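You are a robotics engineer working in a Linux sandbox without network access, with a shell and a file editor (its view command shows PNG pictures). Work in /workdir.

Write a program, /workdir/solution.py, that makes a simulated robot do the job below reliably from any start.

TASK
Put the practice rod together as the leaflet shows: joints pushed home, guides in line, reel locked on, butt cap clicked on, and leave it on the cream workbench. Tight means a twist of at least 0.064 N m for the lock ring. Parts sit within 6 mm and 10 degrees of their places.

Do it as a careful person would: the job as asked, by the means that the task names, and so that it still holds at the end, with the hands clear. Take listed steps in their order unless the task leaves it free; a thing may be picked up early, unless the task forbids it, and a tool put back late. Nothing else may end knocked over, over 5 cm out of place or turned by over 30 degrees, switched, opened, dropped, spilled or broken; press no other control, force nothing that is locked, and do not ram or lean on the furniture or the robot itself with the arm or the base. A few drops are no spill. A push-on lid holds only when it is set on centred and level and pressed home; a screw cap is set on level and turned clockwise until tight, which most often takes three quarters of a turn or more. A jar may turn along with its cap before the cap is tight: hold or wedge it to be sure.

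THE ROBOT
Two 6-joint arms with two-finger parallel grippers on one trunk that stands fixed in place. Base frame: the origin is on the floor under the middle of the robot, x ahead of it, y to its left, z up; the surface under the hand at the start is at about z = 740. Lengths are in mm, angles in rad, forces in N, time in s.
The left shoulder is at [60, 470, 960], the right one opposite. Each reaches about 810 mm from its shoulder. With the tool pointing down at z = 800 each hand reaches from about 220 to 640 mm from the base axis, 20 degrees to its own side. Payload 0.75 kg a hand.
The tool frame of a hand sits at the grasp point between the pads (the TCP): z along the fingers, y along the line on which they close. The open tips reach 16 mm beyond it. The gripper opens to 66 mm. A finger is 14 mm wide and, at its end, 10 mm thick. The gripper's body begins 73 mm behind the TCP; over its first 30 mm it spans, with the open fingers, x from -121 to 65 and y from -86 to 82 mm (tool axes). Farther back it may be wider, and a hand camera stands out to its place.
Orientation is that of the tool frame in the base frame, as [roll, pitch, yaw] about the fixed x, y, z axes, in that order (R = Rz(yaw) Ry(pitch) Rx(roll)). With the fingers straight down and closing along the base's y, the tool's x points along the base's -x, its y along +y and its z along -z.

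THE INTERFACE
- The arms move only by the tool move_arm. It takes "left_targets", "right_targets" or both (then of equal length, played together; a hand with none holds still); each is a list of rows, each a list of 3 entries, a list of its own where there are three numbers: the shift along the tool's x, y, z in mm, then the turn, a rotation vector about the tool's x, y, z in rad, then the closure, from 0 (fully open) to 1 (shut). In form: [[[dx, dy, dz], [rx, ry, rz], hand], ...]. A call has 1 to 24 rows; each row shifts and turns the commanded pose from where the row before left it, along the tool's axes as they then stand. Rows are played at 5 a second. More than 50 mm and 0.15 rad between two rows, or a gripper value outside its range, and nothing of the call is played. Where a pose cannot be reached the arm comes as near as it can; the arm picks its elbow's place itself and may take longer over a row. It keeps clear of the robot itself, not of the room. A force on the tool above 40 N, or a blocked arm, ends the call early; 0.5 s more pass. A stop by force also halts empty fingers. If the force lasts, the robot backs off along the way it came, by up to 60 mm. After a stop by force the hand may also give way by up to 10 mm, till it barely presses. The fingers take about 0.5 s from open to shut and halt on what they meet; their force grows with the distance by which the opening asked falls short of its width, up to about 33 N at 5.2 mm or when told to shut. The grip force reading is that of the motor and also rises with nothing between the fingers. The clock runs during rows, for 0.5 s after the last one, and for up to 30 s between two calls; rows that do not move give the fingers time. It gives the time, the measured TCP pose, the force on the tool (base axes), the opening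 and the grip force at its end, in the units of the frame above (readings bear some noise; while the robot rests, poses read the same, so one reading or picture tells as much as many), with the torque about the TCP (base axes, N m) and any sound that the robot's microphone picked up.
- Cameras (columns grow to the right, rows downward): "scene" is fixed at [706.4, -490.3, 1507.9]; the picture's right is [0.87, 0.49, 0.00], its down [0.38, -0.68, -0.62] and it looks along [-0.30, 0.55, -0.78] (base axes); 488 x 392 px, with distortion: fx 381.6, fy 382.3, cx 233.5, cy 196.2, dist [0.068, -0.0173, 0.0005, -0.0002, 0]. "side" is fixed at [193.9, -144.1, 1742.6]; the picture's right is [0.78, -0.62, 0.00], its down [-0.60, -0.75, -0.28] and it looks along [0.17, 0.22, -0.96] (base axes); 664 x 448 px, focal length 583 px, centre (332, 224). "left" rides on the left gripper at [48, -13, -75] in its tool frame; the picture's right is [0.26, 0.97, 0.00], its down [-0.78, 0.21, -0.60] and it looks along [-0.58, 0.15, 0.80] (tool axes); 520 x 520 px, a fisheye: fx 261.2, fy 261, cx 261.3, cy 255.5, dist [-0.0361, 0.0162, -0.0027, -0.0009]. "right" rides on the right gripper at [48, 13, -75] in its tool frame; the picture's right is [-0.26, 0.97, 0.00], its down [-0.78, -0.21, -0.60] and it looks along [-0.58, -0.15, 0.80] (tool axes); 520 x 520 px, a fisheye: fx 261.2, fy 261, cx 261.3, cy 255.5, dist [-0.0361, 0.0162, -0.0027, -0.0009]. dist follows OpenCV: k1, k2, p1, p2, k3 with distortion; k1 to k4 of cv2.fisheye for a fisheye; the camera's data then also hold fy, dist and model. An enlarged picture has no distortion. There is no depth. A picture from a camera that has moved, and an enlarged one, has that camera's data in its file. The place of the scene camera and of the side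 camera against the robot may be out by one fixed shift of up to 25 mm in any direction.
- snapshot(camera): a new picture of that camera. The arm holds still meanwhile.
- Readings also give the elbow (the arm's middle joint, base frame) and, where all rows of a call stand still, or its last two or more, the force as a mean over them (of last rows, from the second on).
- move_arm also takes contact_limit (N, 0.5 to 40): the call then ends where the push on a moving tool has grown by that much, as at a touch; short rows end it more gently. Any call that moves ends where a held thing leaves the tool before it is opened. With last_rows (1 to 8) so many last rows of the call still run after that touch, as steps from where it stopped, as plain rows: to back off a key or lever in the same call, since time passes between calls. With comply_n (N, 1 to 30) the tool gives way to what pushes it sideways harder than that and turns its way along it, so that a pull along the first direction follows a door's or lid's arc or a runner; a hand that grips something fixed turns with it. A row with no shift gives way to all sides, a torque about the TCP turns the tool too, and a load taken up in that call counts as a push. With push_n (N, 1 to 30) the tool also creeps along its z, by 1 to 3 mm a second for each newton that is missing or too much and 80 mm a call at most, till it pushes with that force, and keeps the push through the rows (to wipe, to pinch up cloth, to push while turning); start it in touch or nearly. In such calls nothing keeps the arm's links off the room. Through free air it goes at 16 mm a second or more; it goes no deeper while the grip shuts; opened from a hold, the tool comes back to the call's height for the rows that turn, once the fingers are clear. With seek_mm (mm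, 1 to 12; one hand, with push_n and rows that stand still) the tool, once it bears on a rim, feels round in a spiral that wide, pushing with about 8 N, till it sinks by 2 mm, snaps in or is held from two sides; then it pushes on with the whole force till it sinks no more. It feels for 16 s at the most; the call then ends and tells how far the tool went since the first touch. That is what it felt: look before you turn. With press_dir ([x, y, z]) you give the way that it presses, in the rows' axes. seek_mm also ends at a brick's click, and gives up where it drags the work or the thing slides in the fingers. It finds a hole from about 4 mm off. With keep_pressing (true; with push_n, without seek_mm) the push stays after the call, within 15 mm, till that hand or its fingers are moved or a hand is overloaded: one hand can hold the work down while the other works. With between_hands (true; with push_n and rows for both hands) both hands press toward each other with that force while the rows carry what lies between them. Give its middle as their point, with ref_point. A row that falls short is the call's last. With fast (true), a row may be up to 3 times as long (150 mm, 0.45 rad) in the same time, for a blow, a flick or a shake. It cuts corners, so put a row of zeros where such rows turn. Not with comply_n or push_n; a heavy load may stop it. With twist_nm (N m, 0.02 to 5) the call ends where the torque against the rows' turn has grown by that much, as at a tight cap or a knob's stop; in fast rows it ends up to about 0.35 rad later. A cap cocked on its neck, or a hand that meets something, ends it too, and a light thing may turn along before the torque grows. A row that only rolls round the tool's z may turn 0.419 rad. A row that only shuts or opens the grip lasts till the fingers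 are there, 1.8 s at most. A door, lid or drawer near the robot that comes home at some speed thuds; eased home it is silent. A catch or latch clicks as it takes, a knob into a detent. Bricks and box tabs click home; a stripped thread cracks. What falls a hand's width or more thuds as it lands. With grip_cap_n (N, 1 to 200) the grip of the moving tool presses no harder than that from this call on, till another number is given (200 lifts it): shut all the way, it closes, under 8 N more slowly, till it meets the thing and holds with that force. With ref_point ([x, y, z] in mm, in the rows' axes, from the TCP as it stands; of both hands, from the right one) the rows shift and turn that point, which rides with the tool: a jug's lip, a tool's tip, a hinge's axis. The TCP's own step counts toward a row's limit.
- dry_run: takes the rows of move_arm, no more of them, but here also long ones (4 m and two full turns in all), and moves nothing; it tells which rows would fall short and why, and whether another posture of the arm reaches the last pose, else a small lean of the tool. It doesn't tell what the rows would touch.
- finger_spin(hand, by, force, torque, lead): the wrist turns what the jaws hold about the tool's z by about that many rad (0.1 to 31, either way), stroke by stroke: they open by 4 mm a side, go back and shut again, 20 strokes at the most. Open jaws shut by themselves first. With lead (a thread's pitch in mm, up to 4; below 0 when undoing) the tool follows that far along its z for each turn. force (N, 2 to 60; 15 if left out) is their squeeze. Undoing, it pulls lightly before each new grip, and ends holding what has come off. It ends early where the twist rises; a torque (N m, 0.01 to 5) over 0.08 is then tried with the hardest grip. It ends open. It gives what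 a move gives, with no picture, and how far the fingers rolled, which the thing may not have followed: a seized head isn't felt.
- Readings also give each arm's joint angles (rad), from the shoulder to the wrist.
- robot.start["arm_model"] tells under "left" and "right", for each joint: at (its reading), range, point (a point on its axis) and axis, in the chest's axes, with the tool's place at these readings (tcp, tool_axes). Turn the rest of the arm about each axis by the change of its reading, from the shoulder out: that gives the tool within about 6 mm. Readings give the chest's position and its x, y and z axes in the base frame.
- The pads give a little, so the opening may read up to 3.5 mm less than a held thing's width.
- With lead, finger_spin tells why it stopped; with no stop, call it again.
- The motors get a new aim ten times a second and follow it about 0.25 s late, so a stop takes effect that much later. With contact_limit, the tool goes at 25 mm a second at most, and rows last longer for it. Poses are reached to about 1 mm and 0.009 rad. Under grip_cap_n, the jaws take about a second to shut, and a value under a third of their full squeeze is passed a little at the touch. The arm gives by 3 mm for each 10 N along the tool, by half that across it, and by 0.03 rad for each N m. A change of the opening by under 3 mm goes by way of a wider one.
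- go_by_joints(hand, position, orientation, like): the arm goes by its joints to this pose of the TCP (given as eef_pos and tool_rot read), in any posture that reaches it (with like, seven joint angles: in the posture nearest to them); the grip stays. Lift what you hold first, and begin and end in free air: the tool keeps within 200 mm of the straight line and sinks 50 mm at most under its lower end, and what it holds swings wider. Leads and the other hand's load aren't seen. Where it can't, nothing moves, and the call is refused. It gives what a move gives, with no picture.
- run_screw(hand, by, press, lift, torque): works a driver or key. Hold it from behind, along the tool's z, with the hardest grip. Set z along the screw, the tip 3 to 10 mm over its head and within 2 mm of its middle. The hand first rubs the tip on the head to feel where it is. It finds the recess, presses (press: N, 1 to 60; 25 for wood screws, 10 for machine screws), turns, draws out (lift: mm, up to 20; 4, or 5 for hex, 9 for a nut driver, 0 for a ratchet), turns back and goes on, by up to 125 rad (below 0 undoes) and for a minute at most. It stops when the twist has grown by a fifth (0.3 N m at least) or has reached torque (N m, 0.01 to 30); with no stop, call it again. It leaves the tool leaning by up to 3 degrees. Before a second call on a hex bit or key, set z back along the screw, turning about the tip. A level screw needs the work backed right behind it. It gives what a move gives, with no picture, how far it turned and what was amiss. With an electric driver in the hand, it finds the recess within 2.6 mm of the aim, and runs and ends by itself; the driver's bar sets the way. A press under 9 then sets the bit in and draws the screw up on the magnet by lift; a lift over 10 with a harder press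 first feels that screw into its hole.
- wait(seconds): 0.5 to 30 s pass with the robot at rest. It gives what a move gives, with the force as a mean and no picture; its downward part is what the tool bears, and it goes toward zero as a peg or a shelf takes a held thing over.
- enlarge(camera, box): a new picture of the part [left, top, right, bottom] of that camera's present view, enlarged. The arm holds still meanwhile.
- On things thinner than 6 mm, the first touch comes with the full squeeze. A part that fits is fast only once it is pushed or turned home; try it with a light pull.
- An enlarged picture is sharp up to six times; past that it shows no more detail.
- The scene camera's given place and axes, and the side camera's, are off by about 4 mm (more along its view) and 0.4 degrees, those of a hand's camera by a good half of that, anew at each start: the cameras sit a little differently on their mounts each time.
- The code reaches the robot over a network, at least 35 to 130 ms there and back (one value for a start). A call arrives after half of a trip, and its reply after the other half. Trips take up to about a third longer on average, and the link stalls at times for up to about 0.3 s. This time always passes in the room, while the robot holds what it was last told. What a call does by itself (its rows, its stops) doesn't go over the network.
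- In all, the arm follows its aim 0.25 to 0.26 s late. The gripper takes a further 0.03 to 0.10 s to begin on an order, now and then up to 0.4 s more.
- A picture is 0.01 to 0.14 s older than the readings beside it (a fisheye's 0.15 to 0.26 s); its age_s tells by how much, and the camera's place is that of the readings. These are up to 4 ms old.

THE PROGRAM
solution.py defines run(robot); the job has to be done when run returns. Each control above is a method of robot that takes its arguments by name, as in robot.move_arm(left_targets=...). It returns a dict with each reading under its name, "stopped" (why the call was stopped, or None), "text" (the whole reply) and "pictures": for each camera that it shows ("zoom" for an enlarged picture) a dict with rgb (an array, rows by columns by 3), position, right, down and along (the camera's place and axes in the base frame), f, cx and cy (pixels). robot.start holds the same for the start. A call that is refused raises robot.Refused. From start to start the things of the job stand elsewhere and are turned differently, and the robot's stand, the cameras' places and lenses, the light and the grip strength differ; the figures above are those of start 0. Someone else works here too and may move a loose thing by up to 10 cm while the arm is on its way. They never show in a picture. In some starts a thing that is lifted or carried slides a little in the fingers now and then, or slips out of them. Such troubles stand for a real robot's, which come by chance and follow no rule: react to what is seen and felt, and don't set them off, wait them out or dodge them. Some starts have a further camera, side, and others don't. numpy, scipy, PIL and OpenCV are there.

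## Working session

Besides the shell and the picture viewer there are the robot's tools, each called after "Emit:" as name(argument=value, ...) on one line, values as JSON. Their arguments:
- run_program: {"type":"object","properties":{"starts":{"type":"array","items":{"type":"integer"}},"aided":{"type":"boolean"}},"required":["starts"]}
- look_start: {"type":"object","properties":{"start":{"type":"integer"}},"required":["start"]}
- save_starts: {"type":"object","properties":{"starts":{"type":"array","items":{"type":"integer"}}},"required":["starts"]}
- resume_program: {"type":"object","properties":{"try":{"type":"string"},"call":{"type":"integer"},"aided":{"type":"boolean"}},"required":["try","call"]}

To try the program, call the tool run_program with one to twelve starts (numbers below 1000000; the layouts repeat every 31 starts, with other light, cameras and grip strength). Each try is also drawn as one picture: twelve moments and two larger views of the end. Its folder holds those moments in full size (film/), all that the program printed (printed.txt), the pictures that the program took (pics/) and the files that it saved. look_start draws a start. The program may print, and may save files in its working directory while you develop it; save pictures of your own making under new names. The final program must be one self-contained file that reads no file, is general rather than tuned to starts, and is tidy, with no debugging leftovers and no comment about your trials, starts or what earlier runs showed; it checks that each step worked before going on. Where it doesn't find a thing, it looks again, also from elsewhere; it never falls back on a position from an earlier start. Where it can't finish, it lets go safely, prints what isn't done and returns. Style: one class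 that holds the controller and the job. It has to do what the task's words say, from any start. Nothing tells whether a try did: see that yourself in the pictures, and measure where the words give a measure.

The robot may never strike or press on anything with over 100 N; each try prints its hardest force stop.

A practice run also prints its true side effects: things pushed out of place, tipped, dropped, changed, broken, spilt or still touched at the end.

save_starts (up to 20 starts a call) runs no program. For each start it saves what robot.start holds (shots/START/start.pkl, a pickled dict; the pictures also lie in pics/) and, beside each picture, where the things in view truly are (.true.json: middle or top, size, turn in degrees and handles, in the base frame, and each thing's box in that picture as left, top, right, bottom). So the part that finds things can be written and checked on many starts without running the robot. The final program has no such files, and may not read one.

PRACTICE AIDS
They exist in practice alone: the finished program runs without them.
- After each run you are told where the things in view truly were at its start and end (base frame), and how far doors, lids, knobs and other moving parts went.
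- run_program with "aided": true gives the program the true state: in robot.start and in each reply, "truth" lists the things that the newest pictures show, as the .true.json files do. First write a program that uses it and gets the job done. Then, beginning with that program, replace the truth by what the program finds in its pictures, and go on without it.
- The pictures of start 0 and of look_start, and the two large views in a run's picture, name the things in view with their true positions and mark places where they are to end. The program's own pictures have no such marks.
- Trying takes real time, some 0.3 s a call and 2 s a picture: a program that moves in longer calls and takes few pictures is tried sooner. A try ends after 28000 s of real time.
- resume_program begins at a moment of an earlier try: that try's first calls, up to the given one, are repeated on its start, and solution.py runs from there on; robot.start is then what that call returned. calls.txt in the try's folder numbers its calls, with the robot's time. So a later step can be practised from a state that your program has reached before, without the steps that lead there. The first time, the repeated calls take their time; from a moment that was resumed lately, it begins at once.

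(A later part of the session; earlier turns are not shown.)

```bash
cd /workdir; cat src/a_geom.py src/b_parts.py; cat dev/dbg.py
```

```text
"""Puts the practice rod together with two arms, guided by the hand cameras."""
from contextlib import suppress
from functools import lru_cache, partial
from itertools import product
from types import SimpleNamespace as Bag

import cv2
import numpy as np
from numpy.linalg import inv
from scipy.optimize import least_squares
from scipy.sparse.csgraph import dijkstra
from scipy.spatial import ConvexHull
from scipy.spatial.distance import cdist
from scipy.spatial.transform import Rotation

X, Y, Z = np.eye(3)
DEG = np.pi / 180


# ---------------------------------------------------------------- geometry

def rot(v):
    return Rotation.from_rotvec(v).as_matrix()


def turn(axis, a):
    c, s, R = np.cos(a), np.sin(a), np.eye(3)
    i, k = (axis + 1) % 3, (axis + 2) % 3
    R[i, i], R[i, k], R[k, i], R[k, k] = c, -s, s, c
    return R


def rotvec(R):
    return Rotation.from_matrix(R).as_rotvec()


def norm(v):
    return np.linalg.norm(v, axis=-1)


def unit(v):
    v = np.asarray(v, float)
    return v / (norm(v)[..., None] + 1e-12)


def pose(R=np.eye(3), p=(0, 0, 0)):
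    T = np.eye(4)
    T[:3, :3], T[:3, 3] = R, p
    return T


def shift(*p):
    return pose(p=np.ravel(p))


def spin(v, about=(0, 0, 0)):
    """The turn by rotation vector v about a point."""
    R = rot(v)
    return pose(R, about - R @ about)


def at(T, P):
    return np.asarray(P, float) @ T[:3, :3].T + T[:3, 3]


def axes_xz(x, z):
    """Axes with x as given and z as near to the given z as can be."""
    y = unit(np.cross(z, x))
    return np.column_stack([unit(x), y, np.cross(unit(x), y)])


def heading(a):
    return np.array([np.cos(a), np.sin(a), 0.0])


def wrap(a):
    return (a + np.pi) % (2 * np.pi) - np.pi


def aside(a, other, least):
    """The angle nearest to a that is at least so far from the other one."""
    return other + np.pi + np.clip(wrap(a - other - np.pi), least - np.pi, np.pi - least)


def level(T, height):
    """A pose brought to a height, with its x in the plane and its z up."""
    return pose(turn(2, np.arctan2(T[1, 0], T[0, 0])), (*T[:2, 3], height))


# --------------------------------------------------------------- the parts

# Ranges of log(R/G), log(B/G) and log(brightest channel).
COLOURS = {
    'red': ((0.85, 9), (-0.45, 0.6), (4.4, 9)),
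    'yellow': ((-0.05, 0.38), (-9, -0.85), (4.3, 9)),
    'green': ((-9, -0.2), (-9, -0.2), (3.6, 9)),
    'blue': ((-9, -0.1), (0.33, 9), (3.8, 9)),
    'white': ((-0.1, 0.25), (-0.42, 0.1), (4.8, 9)),
    'brown': ((0.42, 1.0), (-0.62, 0.0), (3.3, 5.15)),
    'grey': ((-0.05, 0.3), (-0.4, 0.1), (3.7, 4.95)),
    'cork': ((0.2, 0.45), (-0.7, -0.33), (4.6, 9)),
    'teal': ((-9, -0.08), (-0.1, 0.33), (3.0, 9)),
    'black': ((-0.3, 0.45), (-0.5, 0.3), (0, 4.45)),
}


def lathe(parts, rims=(), T=np.eye(4), bore=0):
    """A solid turned about x, from parts (s0, s1, r0, r1, colour) and rims (s, r) that show as lines."""
    return Bag(kind='lathe', parts=parts, rims=rims, T=T, bore=bore,
               s=np.ravel([p[:2] for p in parts]), r=np.ravel([p[2:4] for p in parts]))


def wire(points, gauge):
    return Bag(kind='wire', points=np.array(points, float), gauge=gauge)


def hull(corners, colour=None):
    corners = np.array(corners, float)
    h = ConvexHull(corners)
    edges = [(*corners[np.intersect1d(h.simplices[i], h.simplices[j])], h.equations[[i, j]])
             for i in range(len(h.simplices)) for j in h.neighbors[i]
             if i < j and h.equations[i, :3] @ h.equations[j, :3] < 0.9999]
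    return Bag(kind='hull', planes=h.equations, edges=edges, corners=corners, colour=colour)


def box(xs, ys, zs, colour=None):
    return hull([(x, y, z) for x in xs for y in ys for z in zs], colour)


def placed(shape, T):
    """A copy of a shape, moved by T."""
    return [lathe(s.parts, s.rims, T @ s.T, s.bore) if s.kind == 'lathe' else
            wire(at(T, s.points), s.gauge) if s.kind == 'wire' else hull(at(T, s.corners), s.colour) for s in shape]


def fingers(width):
    """Both fingers in the tool's frame."""
    corners = [(5.4, -0.2, 16.4), (5, 2.6, 16.4), (32, 6.6, -56), (32, 7, -90), (32, 52, -90), (32, 50, -56), (24, 42, -42)]
    return [hull([(3.3 + k * x, side * (width / 2 + y), z) for x, y, z in corners for k in (-1, 1)], 'black')
            for side in (-1, 1)]


def finger_outline(width):
    """The fingers' edges that stand out against the room in the hand camera's picture."""
    corners = np.array([(-22.8, 5.6, -45), (-1.84, 0, 16.2), (8.44, 0, 16.2), (7.97, 2.4, 16.2), (13.5, 12.7, -10)])
    line = np.vstack([np.linspace(a, b, n, endpoint=False) for a, b, n in zip(corners, corners[1:], (20, 8, 1, 12))])
    return [wire((line + Y * width / 2) * [1, side, 1], 0) for side in (-1, 1)]


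# A rod part's frame: origin at its thin end, x toward the butt, z toward the guides.
# Radii of spigot, blank (thin and thick end) and ferrule; places and height of the guides.
SECTIONS = {
    'red': Bag(spigot=1.0, blank=(1.3, 2.0), ferrule=3.65, guides=(60, 126), height=7.0),
    'yellow': Bag(spigot=1.85, blank=(1.9, 2.7), ferrule=4.2, guides=(60, 126), height=8.3),
    'green': Bag(spigot=2.4, blank=(2.5, 3.3), ferrule=4.7, guides=(100,), height=9.6),
    'blue': Bag(spigot=2.9, blank=(3.0, 3.75), ferrule=5.2, guides=(100,), height=13.5),
    'white': Bag(spigot=3.45, blank=(3.5, 4.2), ferrule=5.8, guides=(100,), height=15.0),
}
SPIGOT, LENGTH, BUTT, DOT = 24.0, 200.0, 277.0, 1.22
PITCH = LENGTH - SPIGOT


def blank_radius(name, s):
    if name == 'butt':
        return 3.8 + 0.01 * (s - SPIGOT)
    k = SECTIONS[name]
    return float(np.interp(s, (SPIGOT, 150, 176.5), (*k.blank, k.ferrule)))


def section(name):
    k = SECTIONS[name]
    start = 13 if name == 'red' else SPIGOT
    parts = [(0, 1.3, k.spigot - 0.8, k.spigot, None), (1.3, start, k.spigot, k.spigot, None if name == 'red' else 'grey')]
    rims = [(0, k.spigot - 0.8), (start, k.spigot), (176.5, k.ferrule), (LENGTH, k.ferrule)]
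    cuts = [start, *[g + d for g in k.guides for d in (-18.7, -7.5, 7.5, 17.5)], 150, 176.5]
    for i, (a, b) in enumerate(zip(cuts, cuts[1:])):
        wrapped = i % 2 and b < 150
        parts.append((a, b, *[blank_radius(name, s) + 0.2 * wrapped for s in (a, b)], name if wrapped else 'brown'))
    parts.append((176.5, LENGTH, k.ferrule, k.ferrule, name))
    shape, a = [lathe(parts, rims)], np.linspace(-np.pi, np.pi, 17)
    for g in k.guides:
        snake = k.height < 10
        r = (k.height - (0 if snake else 2.3)) / 2
        z = blank_radius(name, g) + k.height - r + r * np.cos(a)
        shape.append(wire(np.column_stack([g + snake * 2.1 * a, r * np.sin(a), z]), 0.3 if snake else 0.7))
    return shape


def butt():
    cork = [(56, 7.4), (65, 8.9), (90, 11.1), (110, 12.2), (130, 12.4), (155, 11.7), (166, 11.8), (180, 12.7)]
    front = lathe([(0, 1.5, 2.9, 3.78, None), (1.5, 24, 3.78, 3.78, 'grey'), (24, 52, 3.8, 4.1, 'brown'), (52, 56, 5.45, 5.45, None),
                   *[(a, b, ra, rb, 'cork') for (a, ra), (b, rb) in zip(cork, cork[1:])], (180, 185, 10.2, 10.2, None)],
                  [(0, 2.9), (24, 3.8), (52, 4.1), (56, 7.4), (180, 12.7), (185, 10.2)])
    seat = lathe([(185, 246, 8, 8, 'brown'), (246, 266, 7.9, 7.9, None), (266, 276, 5.9, 5.9, None), (276, 277, 5.9, 4.7, None)],
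                 [(246, 8), (266, 7.9), (277, 4.7)])
    return [seat, front, box((180.4, 185), (-8.1, 8.1), (8.1, 11.9)), box((185.3, 189.1), (-8.3, 8.3), (4.3, 12))]


def reel():
    """Origin in the middle of the foot's sole, x along the foot, y toward the handle, z toward the spool."""
    drum = lathe([(-17, -11.6, 19.9, 19.9, None), (-11, 13, 30.35, 30.35, None), (13, 13.8, 27, 27, None), (13.8, 18.9, 30, 30, 'teal')],
                 [(-17, 19.9), (-11.05, 23.1), (-11, 30.35), (13, 30.35), (13.8, 30), (18.9, 30), (18.95, 24), (21.9, 6.1)],
                 pose(axes_xz(Y, Z), HUB))
    foot = [(i * x, k * 5.8, z) for x, z in ((TOE, 0), (TOE, 1), (20, 2.6), (6.4, 3.8)) for i in (-1, 1) for k in (-1, 1)]
    return [drum, hull(foot, 'teal'), box((-6.4, 6.4), (-4.7, 4.7), (3.8, 12.9), 'teal')]


# Ring and cap have their origin in the mouth, with x toward the top.
HUB, TOE = 42.7 * Z, 31.2
SEATED = shift(217.1, 0, 8.2)
THREAD, LOCKED, CAPPED = 250.3, 245.0, 264.3
LEAD, NOTCH, TIGHT = 1.5 / (2 * np.pi), 0.22, 0.075
AROUND = np.array([(x, y, z) for x in (0, 18) for y in (-14, 14) for z in (-14, 14)])
SHAPES = {**{name: section(name) for name in SECTIONS}, 'butt': butt(), 'reel': reel(),
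          'ring': [lathe([(0, 16, 14.2, 14.2, None)], [(0, 14.2), (4.7, 14.2), (16, 14.1), (16.05, 9.6)], bore=8.4)],
          'cap': [lathe([(0, 9, 11, 13.5, 'black'), (9, 16, 13.5, 13.5, 'black'), (16, 20, 13.5, 11, 'black')], [(0, 11), (20, 11)])]}
ORDER, FITTINGS = (*SECTIONS, 'butt'), ('reel', 'ring', 'cap')

# How the sections lie in their rest, whose origin is between the middles of their axes.
BENCH, RESTING = 740.0, 764.0
SLOTS = {name: pose(axes_xz(way * X, guides), (-100 * way, y, 0)) for name, y, way, guides in (
    ('yellow', -68, 1, Y), ('blue', -34, 1, -Z), ('red', 0, 1, -Y), ('white', 34, -1, Y), ('green', 68, -1, -Y))}
SHAPES['rest'] = [solid for name, T in SLOTS.items() for solid in placed(SHAPES[name], T)]


def pattern(name):
    """What a lying thing shows from above: colours, each with its points about the thing's middle."""
    def row(places, aside=(0,)):
        return np.array([(x, y) for x in places for y in aside], float)

    def circle(r, a=np.arange(0, 360, 36)):
        return r * np.column_stack([np.cos(np.multiply(a, DEG)), np.sin(np.multiply(a, DEG))])

    if name in SECTIONS:
        wraps = [g + d for g in SECTIONS[name].guides for d in (-113, -87)]
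        return [(name, row((82, 88, 94))), (name, row(wraps)), ('thing', row(range(-95, 76, 17))), ('brown', row((-66, 50, 60, 68)))]
    if name == 'rest':
        return [(name, at(T, np.outer((183, 193), X))[:, :2]) for name, T in SLOTS.items()] + [
            ('plain', row((-130, 130), (-60, 0, 60))), ('thing', row((-85, 0, 85), (-80, 0, 80)))]
    if name == 'butt':
        return [('brown', row((-106, -96, 58, 72, 86, 100))), ('cork', row(range(-60, 40, 16))), ('thing', row(range(-132, 135, 24))),
                ('plain', row((-125, -110, 115, 130), (-30, 30)))]
    if name == 'reel':
        return [('teal', np.vstack([circle(24), circle(12)])), ('thing', row((-28, -18, 18, 28), (41,))),
                ('plain', circle(50, range(165, 376, 30))), ('plain', row((-50, 50), (41,)))]
    return [('thing', circle(11))] * 3 + [('plain', circle(33, range(a, a + 90, 30))) for a in range(0, 360, 90)]


def lying(name):
    """How high over the bench a thing's pattern is, and the poses that the thing may have in the pattern's frame."""
    if name in ORDER:
        middle = shift(-(BUTT if name == 'butt' else LENGTH) / 2, 0, 0)
        return 20 if name == 'butt' else 15, [middle @ pose(turn(0, a * DEG)) for a in (90, -90, 0, 180)]
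    if name == 'reel':
        return 24, [pose(axes_xz(X, -Y), -7 * Z) @ shift(-HUB)]
    return (RESTING - BENCH, [np.eye(4)]) if name == 'rest' else (10, [pose(axes_xz(Z, X), -10 * Z)])


import pickle, os
np.set_printoptions(precision=2,suppress=True,linewidth=200)
S6=np.array([1,1,1,1/DEG,1/DEG,1/DEG]); _N=[0]; ME=[None]
def _draw(view,shape,T,screens=(),step=2.,im=None,col=(255,0,255)):
    if im is None: im=view.rgb.astype(np.uint8).copy()
    e,k=marks(view,shape,T,screens,step)
    for u in project(view,at(T,e[:,:3])): cv2.circle(im,tuple(int(round(x*16)) for x in u),12,col,-1,cv2.LINE_AA,4)
    return im
def dump(n,o): pickle.dump(o,open(n+'.pkl','wb'))
def log(*a,view=None,shape=None,T=None,more=(),quiet=False):
    t=''
    if view is not None:
        im=view.rgb.astype(np.uint8).copy()
        for sh,TT in ([(shape,T)] if shape is not None else [])+list(more): im=_draw(view,sh,TT,ME[0].screens() if ME[0] else (),im=im)
        _N[0]+=1; t='[%d]'%_N[0]; cv2.imwrite('d%03d.jpg'%_N[0],im[...,::-1],[1,92])
        pickle.dump(dict(rgb=view.rgb.astype(np.uint8),T=view.T,model=view.model,dist=view.dist,f=view.f,c=view.c,fitT=T,more=[m[1] for m in more],tag=a[:3],
                         tools={h:ME[0].tool(h) for h in HANDS},width=dict(ME[0].width)),open('d%03d.pkl'%_N[0],'wb'))
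    if not a: return
    with open('log.txt','a') as f: print('%6.1f'%ME[0].reply['clock'],t,*[('%.2f'%x if isinstance(x,(float,np.floating)) else x) for x in a],file=f)
SLOT={'yellow':(-68,1,'R'),'blue':(-34,1,'D'),'red':(0,1,'L'),'white':(34,-1,'L'),'green':(68,-1,'R')}
def slot(n):
    v,d,g=SLOT[n]; x=X*d; left=np.cross(Z,-x); z={'L':left,'R':-left,'D':-Z}[g]
    return pose(axes_xz(x,z),[-100*d,v,0])
def restT(t): return pose(rot(Z*np.radians(t['yaw'])),[*t['centre'][:2],764])
def TR(r): return {t['name']:t for t in r['truth']}
def state(b,tag,hs=HANDS):
    r=b.reply
    for h in hs: log(tag,h,'p',b.tool(h)[:3,3],'lag',(b.aim[h]-b.joints[h])*1e3,'F',r[h+'_force'],'w',r[h+'_width'],r[h+'_grasp_force'],r['stopped'] or '',r.get('sound',''))
def overview(b,cam='side',P=(380,0,900),half=110):
    v=make_view(b.lens[cam]); u=project(v,np.array(P,float)); H,W=v.rgb.shape[:2]; hh=half*H/W
    u=np.clip(u,[half,hh],[W-half,H-hh])
    p=b.robot.enlarge(camera=cam,box=[float(x) for x in(u[0]-half,u[1]-hh,u[0]+half,u[1]+hh)])['pictures']['zoom']; log('overview',view=make_view(p))
import base64, zlib
class Count:
    def __init__(s,r,n=0): s.r=r; s.n=n; s.start=r.start; s.Refused=r.Refused
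    def __getattr__(s,k):
        f=getattr(s.r,k)
        def g(**kw):
            s.n+=1; o=f(**kw)
            with open('texts.txt','a') as t: print(s.n,k,{a:b for a,b in kw.items() if 'targets' not in a},'\n'.join(l for l in o['text'].split('\n') if not l.startswith(('left_','right_','chest','truth')))[:400].replace('\n',' | '),file=t)
            return o
        return g
def ckpt(b,name,**extra):
    d={k:v for k,v in b.__dict__.items() if k not in('robot','reply','lens')}
    d['reply0']={k:v for k,v in b.reply.items() if k not in('pictures','truth')}
    d['lens']={c:{**p,'rgb':np.zeros_like(p['rgb'])} for c,p in b.lens.items()}
    open(f'ck_{name}_{b.robot.n}.b64','w').write(base64.b64encode(zlib.compress(pickle.dumps((d,extra,b.robot.n)))).decode()); log('CKPT',name,b.robot.n)
def keep(b,name,*extra):
    d={k:v for k,v in b.__dict__.items() if k not in('robot','reply','lens')}
    pickle.dump((d,extra),open(f'{name}_{b.robot.n}.pkl','wb'))
def begin(robot):
    if CK:
        d,extra,n=pickle.loads(zlib.decompress(base64.b64decode(CK)))
        b=RodBuilder.__new__(RodBuilder); b.__dict__.update(d); b.__dict__.setdefault('fitted',{}); b.robot=Count(robot,n); b.room.edge=b.t0['cream workbench']['top'][0]-340 if hasattr(b,'t0') and not hasattr(b.room,'edge') else b.room.edge; b.reply=b.__dict__.get('reply0',{'clock':0}); ('left_width' in robot.start) and b.note(robot.start); ME[0]=b; b.__dict__.setdefault('plan',{h:b.angles(h) for h in HANDS}); return b,Bag(**extra)
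    b=RodBuilder(Count(robot)); ME[0]=b; return b,None
_W={}
def watch(b):
    r=b.reply
    for h in HANDS:
        if b.held[h] and b.closure[h]==1:
            w,f=r[h+'_width'],r[h+'_grasp_force']
            if f<14: log('TROUBLE',h,b.held[h].name,'w',w,'f',f)
    if 'heard' in r['text']: log('SOUND',r.get('heard'),[l for l in r['text'].split('\n') if 'heard' in l])
def trace(e):
    import traceback
    return ' < '.join(f'{f.name}' for f in traceback.extract_tb(e.__traceback__)[::-1][:5]) if isinstance(e,Setback) else traceback.format_exc()
def run(robot):
    import traceback
    b=RodBuilder(Count(robot)); ME[0]=b
    try: main(b) if 'main' in globals() else b.build()
    except Exception as e:
        log('CRASH',traceback.format_exc()); print('CRASH',repr(e)[:100])
        if 'Fake' in type(robot).__name__: raise
```

```bash
cd /workdir; cat src/c_vis.py
```

```text
# ------------------------------------------------------------------ vision

# How good the fit of a thing's shape has to be.
MERIT = {**dict.fromkeys(SHAPES, 0.7), 'reel': 0.86, 'ring': 0.6, 'cap': 0.85}
CELL = 2.5
FLOOR = np.moveaxis(np.mgrid[150:760:CELL, -660:660:CELL, BENCH:BENCH + 1][..., 0], 0, -1)


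def project(view, P):
    """Pixels of points P (any leading shape) given in the frame that view.T stands in."""
    C = (P - view.T[:3, 3]) @ view.T[:3, :3]
    x, y, z, k = C[..., 0], C[..., 1], C[..., 2], view.dist
    if view.model == 'fisheye':
        r = np.hypot(x, y) + 1e-9
        t = np.minimum(np.arctan2(r, z), 1.5)
        t2 = t * t
        s = t * (1 + t2 * (k[0] + t2 * (k[1] + t2 * (k[2] + t2 * k[3])))) / r
    else:
        s = 1 / np.maximum(z, 1.0)
        if k is not None:
            r2 = np.minimum((x * x + y * y) * s * s, 2.0)
            s = s * (1 + r2 * (k[0] + r2 * k[1]))
    return np.stack([x * s, y * s], -1) * view.f + view.c


def sight_lines(view, uv):
    """Directions in which the pixels uv look."""
    x = (np.asarray(uv, float) - view.c) / view.f
    d, k = norm(x)[..., None] + 1e-9, view.dist
    t = d.copy()
    for _ in range(6 if k is not None else 0):
        t = d / (1 + k[0] * t ** 2 + k[1] * t ** 4)
    if view.model != 'fisheye':
        t = np.arctan(t)
    return np.concatenate([x / d * np.sin(t), np.cos(t)], -1) @ view.T[:3, :3].T


def make_view(pic, T=None):
    if T is None:
        u, _, vt = np.linalg.svd(np.column_stack([pic['right'], pic['down'], pic['along']]))
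        T = pose(u @ vt, pic['position'])
    return Bag(rgb=np.asarray(pic['rgb'], np.float32), T=T, model=pic.get('model'), dist=pic.get('dist'),
               f=np.array([pic['f'], pic.get('fy', pic['f'])]), c=np.array([pic['cx'], pic['cy']]), maps={})


def in_view(view, uv, margin=3):
    h, w = view.rgb.shape[:2]
    ok = (uv.min(-1) > margin) & (uv[..., 0] < w - 1 - margin) & (uv[..., 1] < h - 1 - margin)
    return ok & (norm(uv - view.c) < 272 - margin) if view.model == 'fisheye' else ok


def sample(image, uv):
    uv = np.asarray(uv, np.float32)
    flat = uv.reshape(-1, uv.shape[-2], 2)
    return cv2.remap(image, flat, None, cv2.INTER_LINEAR).reshape(uv.shape[:-1] + image.shape[2:])


def plain_bench(view):
    """How much each pixel is smooth, and of the tone that the bright part of the bench has."""
    R, G, B = np.moveaxis(np.log(cv2.GaussianBlur(view.rgb, (0, 0), 0.8) + 10), 2, 0)
    tone = np.dstack([R - G, B - G, G])
    slope = np.hypot(*[cv2.Sobel(G, -1, *d, scale=1 / 8) for d in ((1, 0), (0, 1))])
    uv = project(view, FLOOR[70:170:3, 60:-60:3].reshape(-1, 3))
    tones = sample(tone, np.vstack([uv[in_view(view, uv)], view.c])[None])[0]
    usual = np.median(tones[tones[:, 2] >= np.percentile(tones[:, 2], 65)], 0)
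    return np.clip(2.5 - slope / 0.02, 0, 1) * np.clip(3 - norm((tone - usual) / [0.06, 0.09, 0.35]), 0, 1)


def layer(view, name, blur=0):
    """How much each pixel has a colour; under 'edge', the edges' strength and doubled direction."""
    if (name, blur) not in view.maps:
        if blur:
            out = cv2.GaussianBlur(layer(view, name), (0, 0), blur)
        elif name == 'edge':
            image = cv2.GaussianBlur(np.sqrt(view.rgb + 6), (0, 0), 0.7)
            gx, gy = (cv2.Sobel(image, -1, *d, scale=1 / 8) for d in ((1, 0), (0, 1)))
            xx, yy, xy = (gx * gx).sum(2), (gy * gy).sum(2), (gx * gy).sum(2)
            size = np.sqrt(xx + yy) + 1e-6
            out = np.dstack([xx - yy, 2 * xy]) / (size * (size + 0.6))[..., None]
        elif name == 'thing':
            out = 1 - layer(view, 'plain')
        elif name == 'plain':
            out = plain_bench(view)
        else:
            R, G, B = np.moveaxis(cv2.GaussianBlur(view.rgb, (0, 0), 0.6) + 6, 2, 0)
            out = np.ones_like(R)
            features = np.log(R / G), np.log(B / G), np.log(np.maximum(np.maximum(R, G), B))
            for value, (low, high), soft in zip(features, COLOURS[name], (0.1, 0.12, 0.25)):
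                out *= np.clip(np.minimum(value - low, high - value) / soft + 0.5, 0, 1)
        view.maps[name, blur] = out.astype(np.float32)
    return view.maps[name, blur]


def hides(solid, eye, P):
    """Whether a solid stands between the eye and each of the points P."""
    if solid.kind == 'wire':
        return np.zeros(len(P), bool)
    way = unit(eye - P)
    if solid.kind == 'hull':
        height = P @ solid.planes[:, :3].T + solid.planes[:, 3] + 0.05
        rate = way @ solid.planes[:, :3].T + 1e-9
        enter = np.where(rate < 0, -height / rate, 0).max(1)
        return np.maximum(enter, 0) < np.where(rate > 0, -height / rate, norm(eye - P)[:, None]).min(1)
    Q = at(inv(solid.T), P[:, None] + way[:, None] * np.geomspace(0.6, 130, 30)[:, None])
    r = np.hypot(Q[..., 1], Q[..., 2])
    return ((r >= solid.bore) & (r < np.interp(Q[..., 0], solid.s, solid.r, 0, 0) - 0.1)).any(1)


def solid_marks(solid, eye, step):
    """Rows of (point, direction, weight) on a solid's edges, and of (point, colour) on its skin."""
    edges, skin = [], []

    def along(a, b):
        n = max(1, int(round(norm(b - a) / step)))
        return a + np.outer((np.arange(n) + 0.5) / n, b - a)

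    if solid.kind == 'wire':
        P, D = (solid.points[1:] + solid.points[:-1]) / 2, np.diff(solid.points, axis=0)
        return [(P + side * solid.gauge * unit(np.cross(D, eye - P)), D, 0.5) for side in (-1, 1)], []
    if solid.kind == 'hull':
        for a, b, planes in solid.edges:
            facing = (planes[:, :3] @ eye + planes[:, 3] > 0).sum()
            if facing:
                edges.append((along(a, b), b - a, 1.0 if facing == 1 else 0.3))
                skin.append((along(a, b) + 1.5 * unit(solid.corners.mean(0) - (a + b) / 2) + 2 * unit(eye - a), solid.colour))
        return edges, skin
    e = at(inv(solid.T), eye)
    out, facing = np.hypot(e[1], e[2]) + 1e-6, np.arctan2(e[2], e[1])

    def round_(s, r, a):
        return at(solid.T, np.stack(np.broadcast_arrays(s, r * np.cos(a), r * np.sin(a)), -1))

    def circle(s, r):
        a = np.linspace(0, 2 * np.pi, max(10, int(6.3 * r / step)), endpoint=False) + facing
        return round_(s, r, a), round_(s, r, a + 0.01) - round_(s, r, a - 0.01)

    before = None
    for s0, s1, r0, r1, colour in solid.parts:
        touch = np.arccos(np.clip((r0 + (r1 - r0) / (s1 - s0) * (e[0] - s0)) / out, -1, 1))
        for side in (-1, 1):
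            if 0 < touch < np.pi:
                a, b = (round_(s, r, facing + side * touch) for s, r in ((s0, r0), (s1, r1)))
                edges.append((along(a, b), b - a, 1.0))
                skin.append((along(*(round_(s, r + 0.2, facing + side * 0.5) for s, r in ((s0, r0), (s1, r1)))), colour))
            if before and before[:2] == (s0, r0) and abs(touch - before[2]) * r0 > 2 * step:
                a = facing + side * np.linspace(touch, before[2], int(abs(touch - before[2]) * r0 / step))
                edges.append((round_(s0, r0, a), round_(s0, r0, a + 0.01) - round_(s0, r0, a - 0.01), 1.0))
                inside = round_(s0, 0.85 * r0, a)
                skin.append((inside + 2 * r0 * unit(eye - inside), colour))
        before = s1, r1, touch
    for s, r in solid.rims:
        edges.append((*circle(s, r), 1.0))
    return edges, skin


def marks(view, shape, T, screens, step):
    """The edge and skin points of a shape at pose T that the view can see, in the shape's frame."""
    eye = at(inv(T), view.T[:3, 3])
    edges, skin = [], []
    for solid in shape:
        e, k = solid_marks(solid, eye, step)
        edges += [np.column_stack([P, unit(D) * np.ones_like(P), np.full(len(P), w)]) for P, D, w in e]
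        skin += [np.column_stack([P, np.full(len(P), list(COLOURS).index(c))]) for P, c in k if c]

    def visible(rows):
        P = rows[:, :3]
        seen = in_view(view, project(view, at(T, P)))
        for place, solids in ((T, shape), *screens):
            M = inv(place) @ T
            for solid in solids:
                seen &= ~hides(solid, at(M, eye), at(M, P))
        return rows[seen]

    edges = visible(np.vstack(edges))
    ends = project(view, at(T, [edges[:, :3], edges[:, :3] + step * edges[:, 3:6]]))
    edges[:, 6] *= np.clip(norm(ends[1] - ends[0]) / 3.5, 0.05, 1)
    return edges, visible(np.vstack(skin + [np.zeros((0, 4))]))


def edge_normals(view, edges, T):
    P = at(T, edges[:, :3])
    uv = project(view, P)
    t = unit(project(view, P + 0.1 * edges[:, 3:6] @ T[:3, :3].T) - uv)
    return uv, np.column_stack([-t[:, 1], t[:, 0]])


def likeness(view, edges, skin, T, poses, blur):
    """For each of many poses near T: how well the edges, and how well the colours, are met."""
    def pixels(rows):
        return project(view, rows[:, :3] @ poses[:, :3, :3].transpose(0, 2, 1) + poses[:, None, :3, 3])

    if not len(edges):
        return np.zeros((2, len(poses)))
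    n = edge_normals(view, edges, T)[1]
    doubled = np.column_stack([n[:, 0] ** 2 - n[:, 1] ** 2, 2 * n[:, 0] * n[:, 1]]) * edges[:, 6:]
    lines = (sample(layer(view, 'edge', blur), pixels(edges)) * doubled).sum((1, 2)) / edges[:, 6].sum()
    colour, total = np.zeros(len(poses)), 1e-9
    for k in np.unique(skin[:, 3]):
        rows = skin[skin[:, 3] == k]
        weight = np.sqrt(len(rows))
        colour += weight * sample(layer(view, list(COLOURS)[int(k)], blur), pixels(rows)).mean(1)
        total += weight
    return np.array([lines, colour / total])


def edge_offsets(view, uv, n, reach):
    """How far along n the nearest strong edge lies from each pixel, and how sure that is."""
    d = np.linspace(-1.5 * reach, 1.5 * reach, 25)
    line = uv[:, None] + n[:, None] * d[:, None]
    t = n[:, None, ::-1] * [1, -1]
    slope = sum(sample(view.rgb, line + k * t + 0.7 * n[:, None]) - sample(view.rgb, line + k * t - 0.7 * n[:, None])
                for k in (-1, 0, 1))
    size = norm(slope) / 3
    peak = np.zeros_like(size, bool)
    peak[:, 1:-1] = (size[:, 1:-1] >= size[:, :-2]) & (size[:, 1:-1] > size[:, 2:])
    worth = peak * size / (size + 20) * np.exp(-0.5 * (d / reach) ** 2)
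    i = np.clip(worth.argmax(1), 1, len(d) - 2)
    a, b, c = (size[np.arange(len(i)), i + k] for k in (-1, 0, 1))
    fine = np.clip((a - c) / (2 * np.minimum(a - 2 * b + c, -1e-6)), -1, 1)
    gain = np.clip(np.sqrt(90 / (sample(view.rgb, uv[None])[0].mean(1) + 8)), 1, 2)
    return d[i] + fine * (d[1] - d[0]), peak.any(1) * np.clip((gain * b - 6) / 14, 0, 1)


def nudger(frame, spread):
    """Makes motions from rows of six numbers, in units of `spread`: mm along, then degrees about, a frame's axes."""
    spread = np.array(spread, float) * [1, 1, 1, DEG, DEG, DEG]

    def motions(z):
        M = np.tile(np.eye(4), (len(z), 1, 1))
        M[:, :3, :3], M[:, :3, 3] = rot(z[:, 3:] * spread[3:]), z[:, :3] * spread[:3]
        return frame @ M @ inv(frame)

    return motions


def hunt(sightings, step, tint):
    """A random search on blurred edges and, by the weight `tint`, colours, which a like background can lead astray.

    A sighting holds a view, a shape, its poses as a function of the numbers sought, and what may screen it.
    """
    z, root, dice = np.zeros(6), np.eye(6), np.random.default_rng(0)
    for turn in range(12):
        trials = np.vstack([z, z + dice.standard_normal((800 if turn < 2 else 250, 6)) @ root.T])
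        score = -0.002 * (trials ** 2).sum(1)
        if turn % 3 == 0:
            seen = [marks(view, shape, poses(z[None])[0], screens, 2 * step) for view, shape, poses, screens in sightings]
        for (view, _, poses, _), (edges, skin) in zip(sightings, seen):
            if len(edges):
                M = poses(trials)
                P = edges[::4, :3] @ M[:60, :3, :3].transpose(0, 2, 1) + M[:60, None, :3, 3]
                blur = int(2 ** np.clip(np.round(np.log2(0.3 * np.sqrt(project(view, P).var(0).mean()) + 1e-3)), 0, 4))
                lines, colour = likeness(view, edges, skin, M[0], M, blur)
                score += (np.sqrt(blur) * lines + tint * colour) / len(sightings)
        best = trials[np.argsort(-score)[:20]]
        z = best.mean(0)
        root = np.linalg.cholesky(0.8 * np.cov(best.T) + 0.2 * root @ root.T + 1e-9 * np.eye(6))
    return z


def polish(sightings, z, step, slacks=(1.2, 1.0, 0.8, 0.6, 0.5, 0.4, 0.4)):
    """Least squares on the edges. Gives the numbers found and, for each sighting, how well it is met."""
    for turn, slack in enumerate(slacks):
        H, g, results = np.eye(len(z)), -z, []
        nearby = [poses(z + np.vstack([0 * z, 1e-3 * H])) for _, _, poses, _ in sightings]
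        if turn % 3 == 0:
            seen = [marks(view, shape, M[0], screens, step) for (view, shape, _, screens), M in zip(sightings, nearby)]
        for (view, *_), M, (edges, skin) in zip(sightings, nearby, seen):
            results.append(Bag(T=M[0], edges=0.0, colour=0.0, count=edges[:, 6].sum()))
            if not len(edges):
                continue
            uv, n = edge_normals(view, edges, M[0])
            scale = view.f[0] / norm(at(M[0], edges[:, :3]) - view.T[:3, 3]).mean()
            reach = slack * max(2.5, scale)
            d, sure = edge_offsets(view, uv, n, reach)
            J = ((project(view, edges[:, :3] @ M[1:, :3, :3].transpose(0, 2, 1) + M[1:, None, :3, 3]) - uv) * n).sum(2).T
            w = edges[:, 6] * sure / (1 + (d / (0.5 * reach)) ** 2) / max(0.7, 0.25 * scale) ** 2
            H, g = H + 1e6 * J.T @ (J * w[:, None]), g + 1e3 * J.T @ (w * d)
            results[-1].edges = (edges[:, 6] * sure * (abs(d) < 1.2 * reach)).sum() / results[-1].count
            if turn == len(slacks) - 1:
                results[-1].colour = likeness(view, edges, skin, M[0], M[:1], 1)[1, 0]
        z = z + np.linalg.solve(H, g)
    return z, results


def fit(view, shape, T, frame, spread, screens=(), step=2.0, widths=(1,), enough=0.78):
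    """Moves a shape from pose T, which is in doubt by `spread` in `frame`, till it lies on its image.

    The doubt is widened by each of the `widths` in turn, till a fit has merit enough.
    """
    expected, tried = max(14, 0.6 * marks(view, shape, T, screens, step)[0][:, 6].sum()), []
    for wider, tint in product(widths, (1, 0)):
        motions = nudger(frame, np.multiply(spread, wider))
        sightings = [(view, shape, lambda z: motions(z) @ T, screens)]
        for z in [hunt(sightings, step, tint)] + [np.zeros(6)] * (not tried):
            found = polish(sightings, z, step)[1][0]
            found.merit = (found.edges + 0.2 * found.colour) * min(1, found.count / expected) - 0.01 * wider
            tried.append(found)
        if best_fit(tried).merit > enough + 0.15 * tint:
            break
    return best_fit(tried)


def best_fit(fits):
    return max(fits, key=lambda found: found.merit)


def rightly_coloured(view, name, T, screens):
    """Whether a thing at T shows what tells it from its like: a section its band; the cap that it is dark, and the ring not."""
    if name in SECTIONS:
        skin = marks(view, SHAPES[name], T, screens, 2)[1]
        P = at(T, skin[skin[:, 3] == list(COLOURS).index(name), :3])
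        return len(P) > 0 and sample(layer(view, name), project(view, P)[None]).mean() > 0.15
    if name in ('ring', 'cap'):
        circle = np.array([turn(0, a) @ Z for a in np.arange(0, 360, 9) * DEG])
        thing, bench = (sample(view.rgb, project(view, at(T, P))[None])[0, :, 1]
                        for P in (np.vstack([17 * X + 11 * circle, 8 * X + 13 * circle]), 22 * circle))
        log('   dark', name, np.median(thing) / np.percentile(bench, 70))
        return (np.median(thing) < 0.43 * np.percentile(bench, 70)) == (name == 'cap')
    return True


def find_dot(view, name, T, s, slide):
    """The slide and the roll that bring the dot at s of a rod part at T onto the dot in the picture, or None."""
    cuts = (25, 33, 43) if s < 100 else (166, 176.5, 190)
    blank = [lathe([(a, b, blank_radius(name, a), blank_radius(name, b), None) for a, b in zip(cuts, cuts[1:])])]
    aside = nudger(T @ shift(s, 0, 0), (0.01, 0.5, 0.5, 0.01, 0.5, 0.5))
    T = polish([(view, blank, lambda z: aside(z) @ T, ())], np.zeros(6), 0.5, (0.6, 0.4, 0.3, 0.25))[1][0].T
    eye, r, a = at(inv(T), view.T[:3, 3]), blank_radius(name, s), np.linspace(0, 2 * np.pi, 25)
    rolls = np.arctan2(-eye[1], eye[2]) + np.arange(-72, 73, 2) * DEG
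    trials = np.array([T @ shift(s + d, 0, 0) @ pose(turn(0, roll)) for roll in rolls for d in np.arange(-slide, slide, 0.4)])
    rim = np.column_stack([DOT * np.cos(a), DOT * np.sin(a), np.full(len(a), r + 0.08)])
    P = np.vstack([rim[:-1:2] * [0.7, 0.7, 1], [(x, y, r) for x in (-1.6 * DOT, 1.6 * DOT) for y in (-0.5, 0, 0.5)]])
    uv = project(view, P @ trials[:, :3, :3].transpose(0, 2, 1) + trials[:, None, :3, 3])
    light = np.log(sample(view.rgb, uv)[..., 1] + 8)
    contrast = np.sort(light[:, :12])[:, :3].mean(1) - np.maximum(light[:, 12:15].mean(1), light[:, 15:].mean(1))
    contrast *= in_view(view, uv).all(1)
    M = trials[contrast.argmax()]
    around = nudger(M, (0.5, 0.01, 0.01, 8, 0.01, 0.01))
    found = polish([(view, [wire(rim, 0)], lambda z: around(z) @ M, ())], np.zeros(6), 1, (0.5, 0.4, 0.3, 0.25))[1][0]
    log('   dot', contrast.max(), found.edges, rotvec((inv(T) @ found.T)[:3, :3])[0] / DEG, (inv(T) @ found.T)[0, 3])
    d = gap(shift(s, 0, 0), inv(T) @ found.T)
    return d[[0, 3]] if contrast.max() > 0.3 and found.edges > 0.45 else None


def hood_roll(views, T, screens, span):
    """The roll, of up to `span` degrees, that brings the hood of a butt at T onto the hood in the pictures."""
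    rolls, body, hood = np.linspace(-span, span, 29 + span // 4) * DEG, SHAPES['butt'][:2], SHAPES['butt'][2:]
    met = -0.07 * abs(rolls / rolls[-1])
    for (i, roll), view in product(enumerate(rolls), views):
        M = T @ pose(turn(0, roll))
        edges, skin = marks(view, hood, M, screens + [(M, body)], 1)
        met[i] += likeness(view, edges, skin, M, M[None], 1)[0, 0] * min(1, edges[:, 6].sum() / 15)
    log('   hood', met.max(), rolls[met.argmax()] / DEG)
    return pose(turn(0, np.average(rolls, weights=np.exp(met / 0.02) * (abs(rolls - rolls[met.argmax()]) < 0.15))))


def from_above(view, colour, height):
    """A layer of the view as a map of the plane at a height over the bench."""
    uv = project(view, FLOOR + height * Z)
    return sample(layer(view, colour), uv) * in_view(view, uv)


def scan(view, name, count=4):
    """The level poses at which a thing's pattern is best met, with how well, the best first."""
    groups, height = pattern(name), lying(name)[0]
    yaws = np.arange(0, 360, {'ring': 360, 'cap': 360, 'reel': 10}.get(name, 3)) * DEG
    maps = {colour: from_above(view, colour, height) for colour, _ in groups}
    maps = {colour: cv2.dilate(m, np.ones((3, 3))) if colour in (*SECTIONS, 'brown') else m for colour, m in maps.items()}
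    peaks = []
    for yaw in yaws:
        score = 1
        for colour, P in groups:
            cells = np.round(P @ turn(2, yaw)[:2, :2].T / CELL).astype(int)
            score *= 0.1 + 0.9 / len(P) * sum(np.roll(maps[colour], -cell, (0, 1)) for cell in cells)
        score = cv2.blur(score, (3, 3))
        for _ in range(count):
            _, best, _, (k, i) = cv2.minMaxLoc(score)
            peaks.append((best ** (1 / len(groups)), pose(turn(2, yaw), FLOOR[i, k] + height * Z)))
            cv2.circle(score, (k, i), 12, 0, -1)
    chosen = []
    for score, T in sorted(peaks, key=lambda peak: -peak[0]):
        if all(norm(T[:3, 3] - M[:3, 3]) > 30 or T[:3, 0] @ M[:3, 0] < 0.7 for _, M in chosen):
            chosen.append((score, T))
    return chosen[:count]


def front_edge(views):
    """How far ahead the bench begins."""
    plain = sum(from_above(view, 'plain', 0) for view in views)[:120, 70:-70].sum(1)
    seen = sum(in_view(view, project(view, FLOOR)) for view in views)[:120, 70:-70].sum(1)
    profile = np.r_[np.zeros(12), plain / np.maximum(seen, 30)]
    rise = np.convolve(profile, np.repeat([1, -1], 12), 'valid')
    return FLOOR[rise.argmax(), 0, 0]
```

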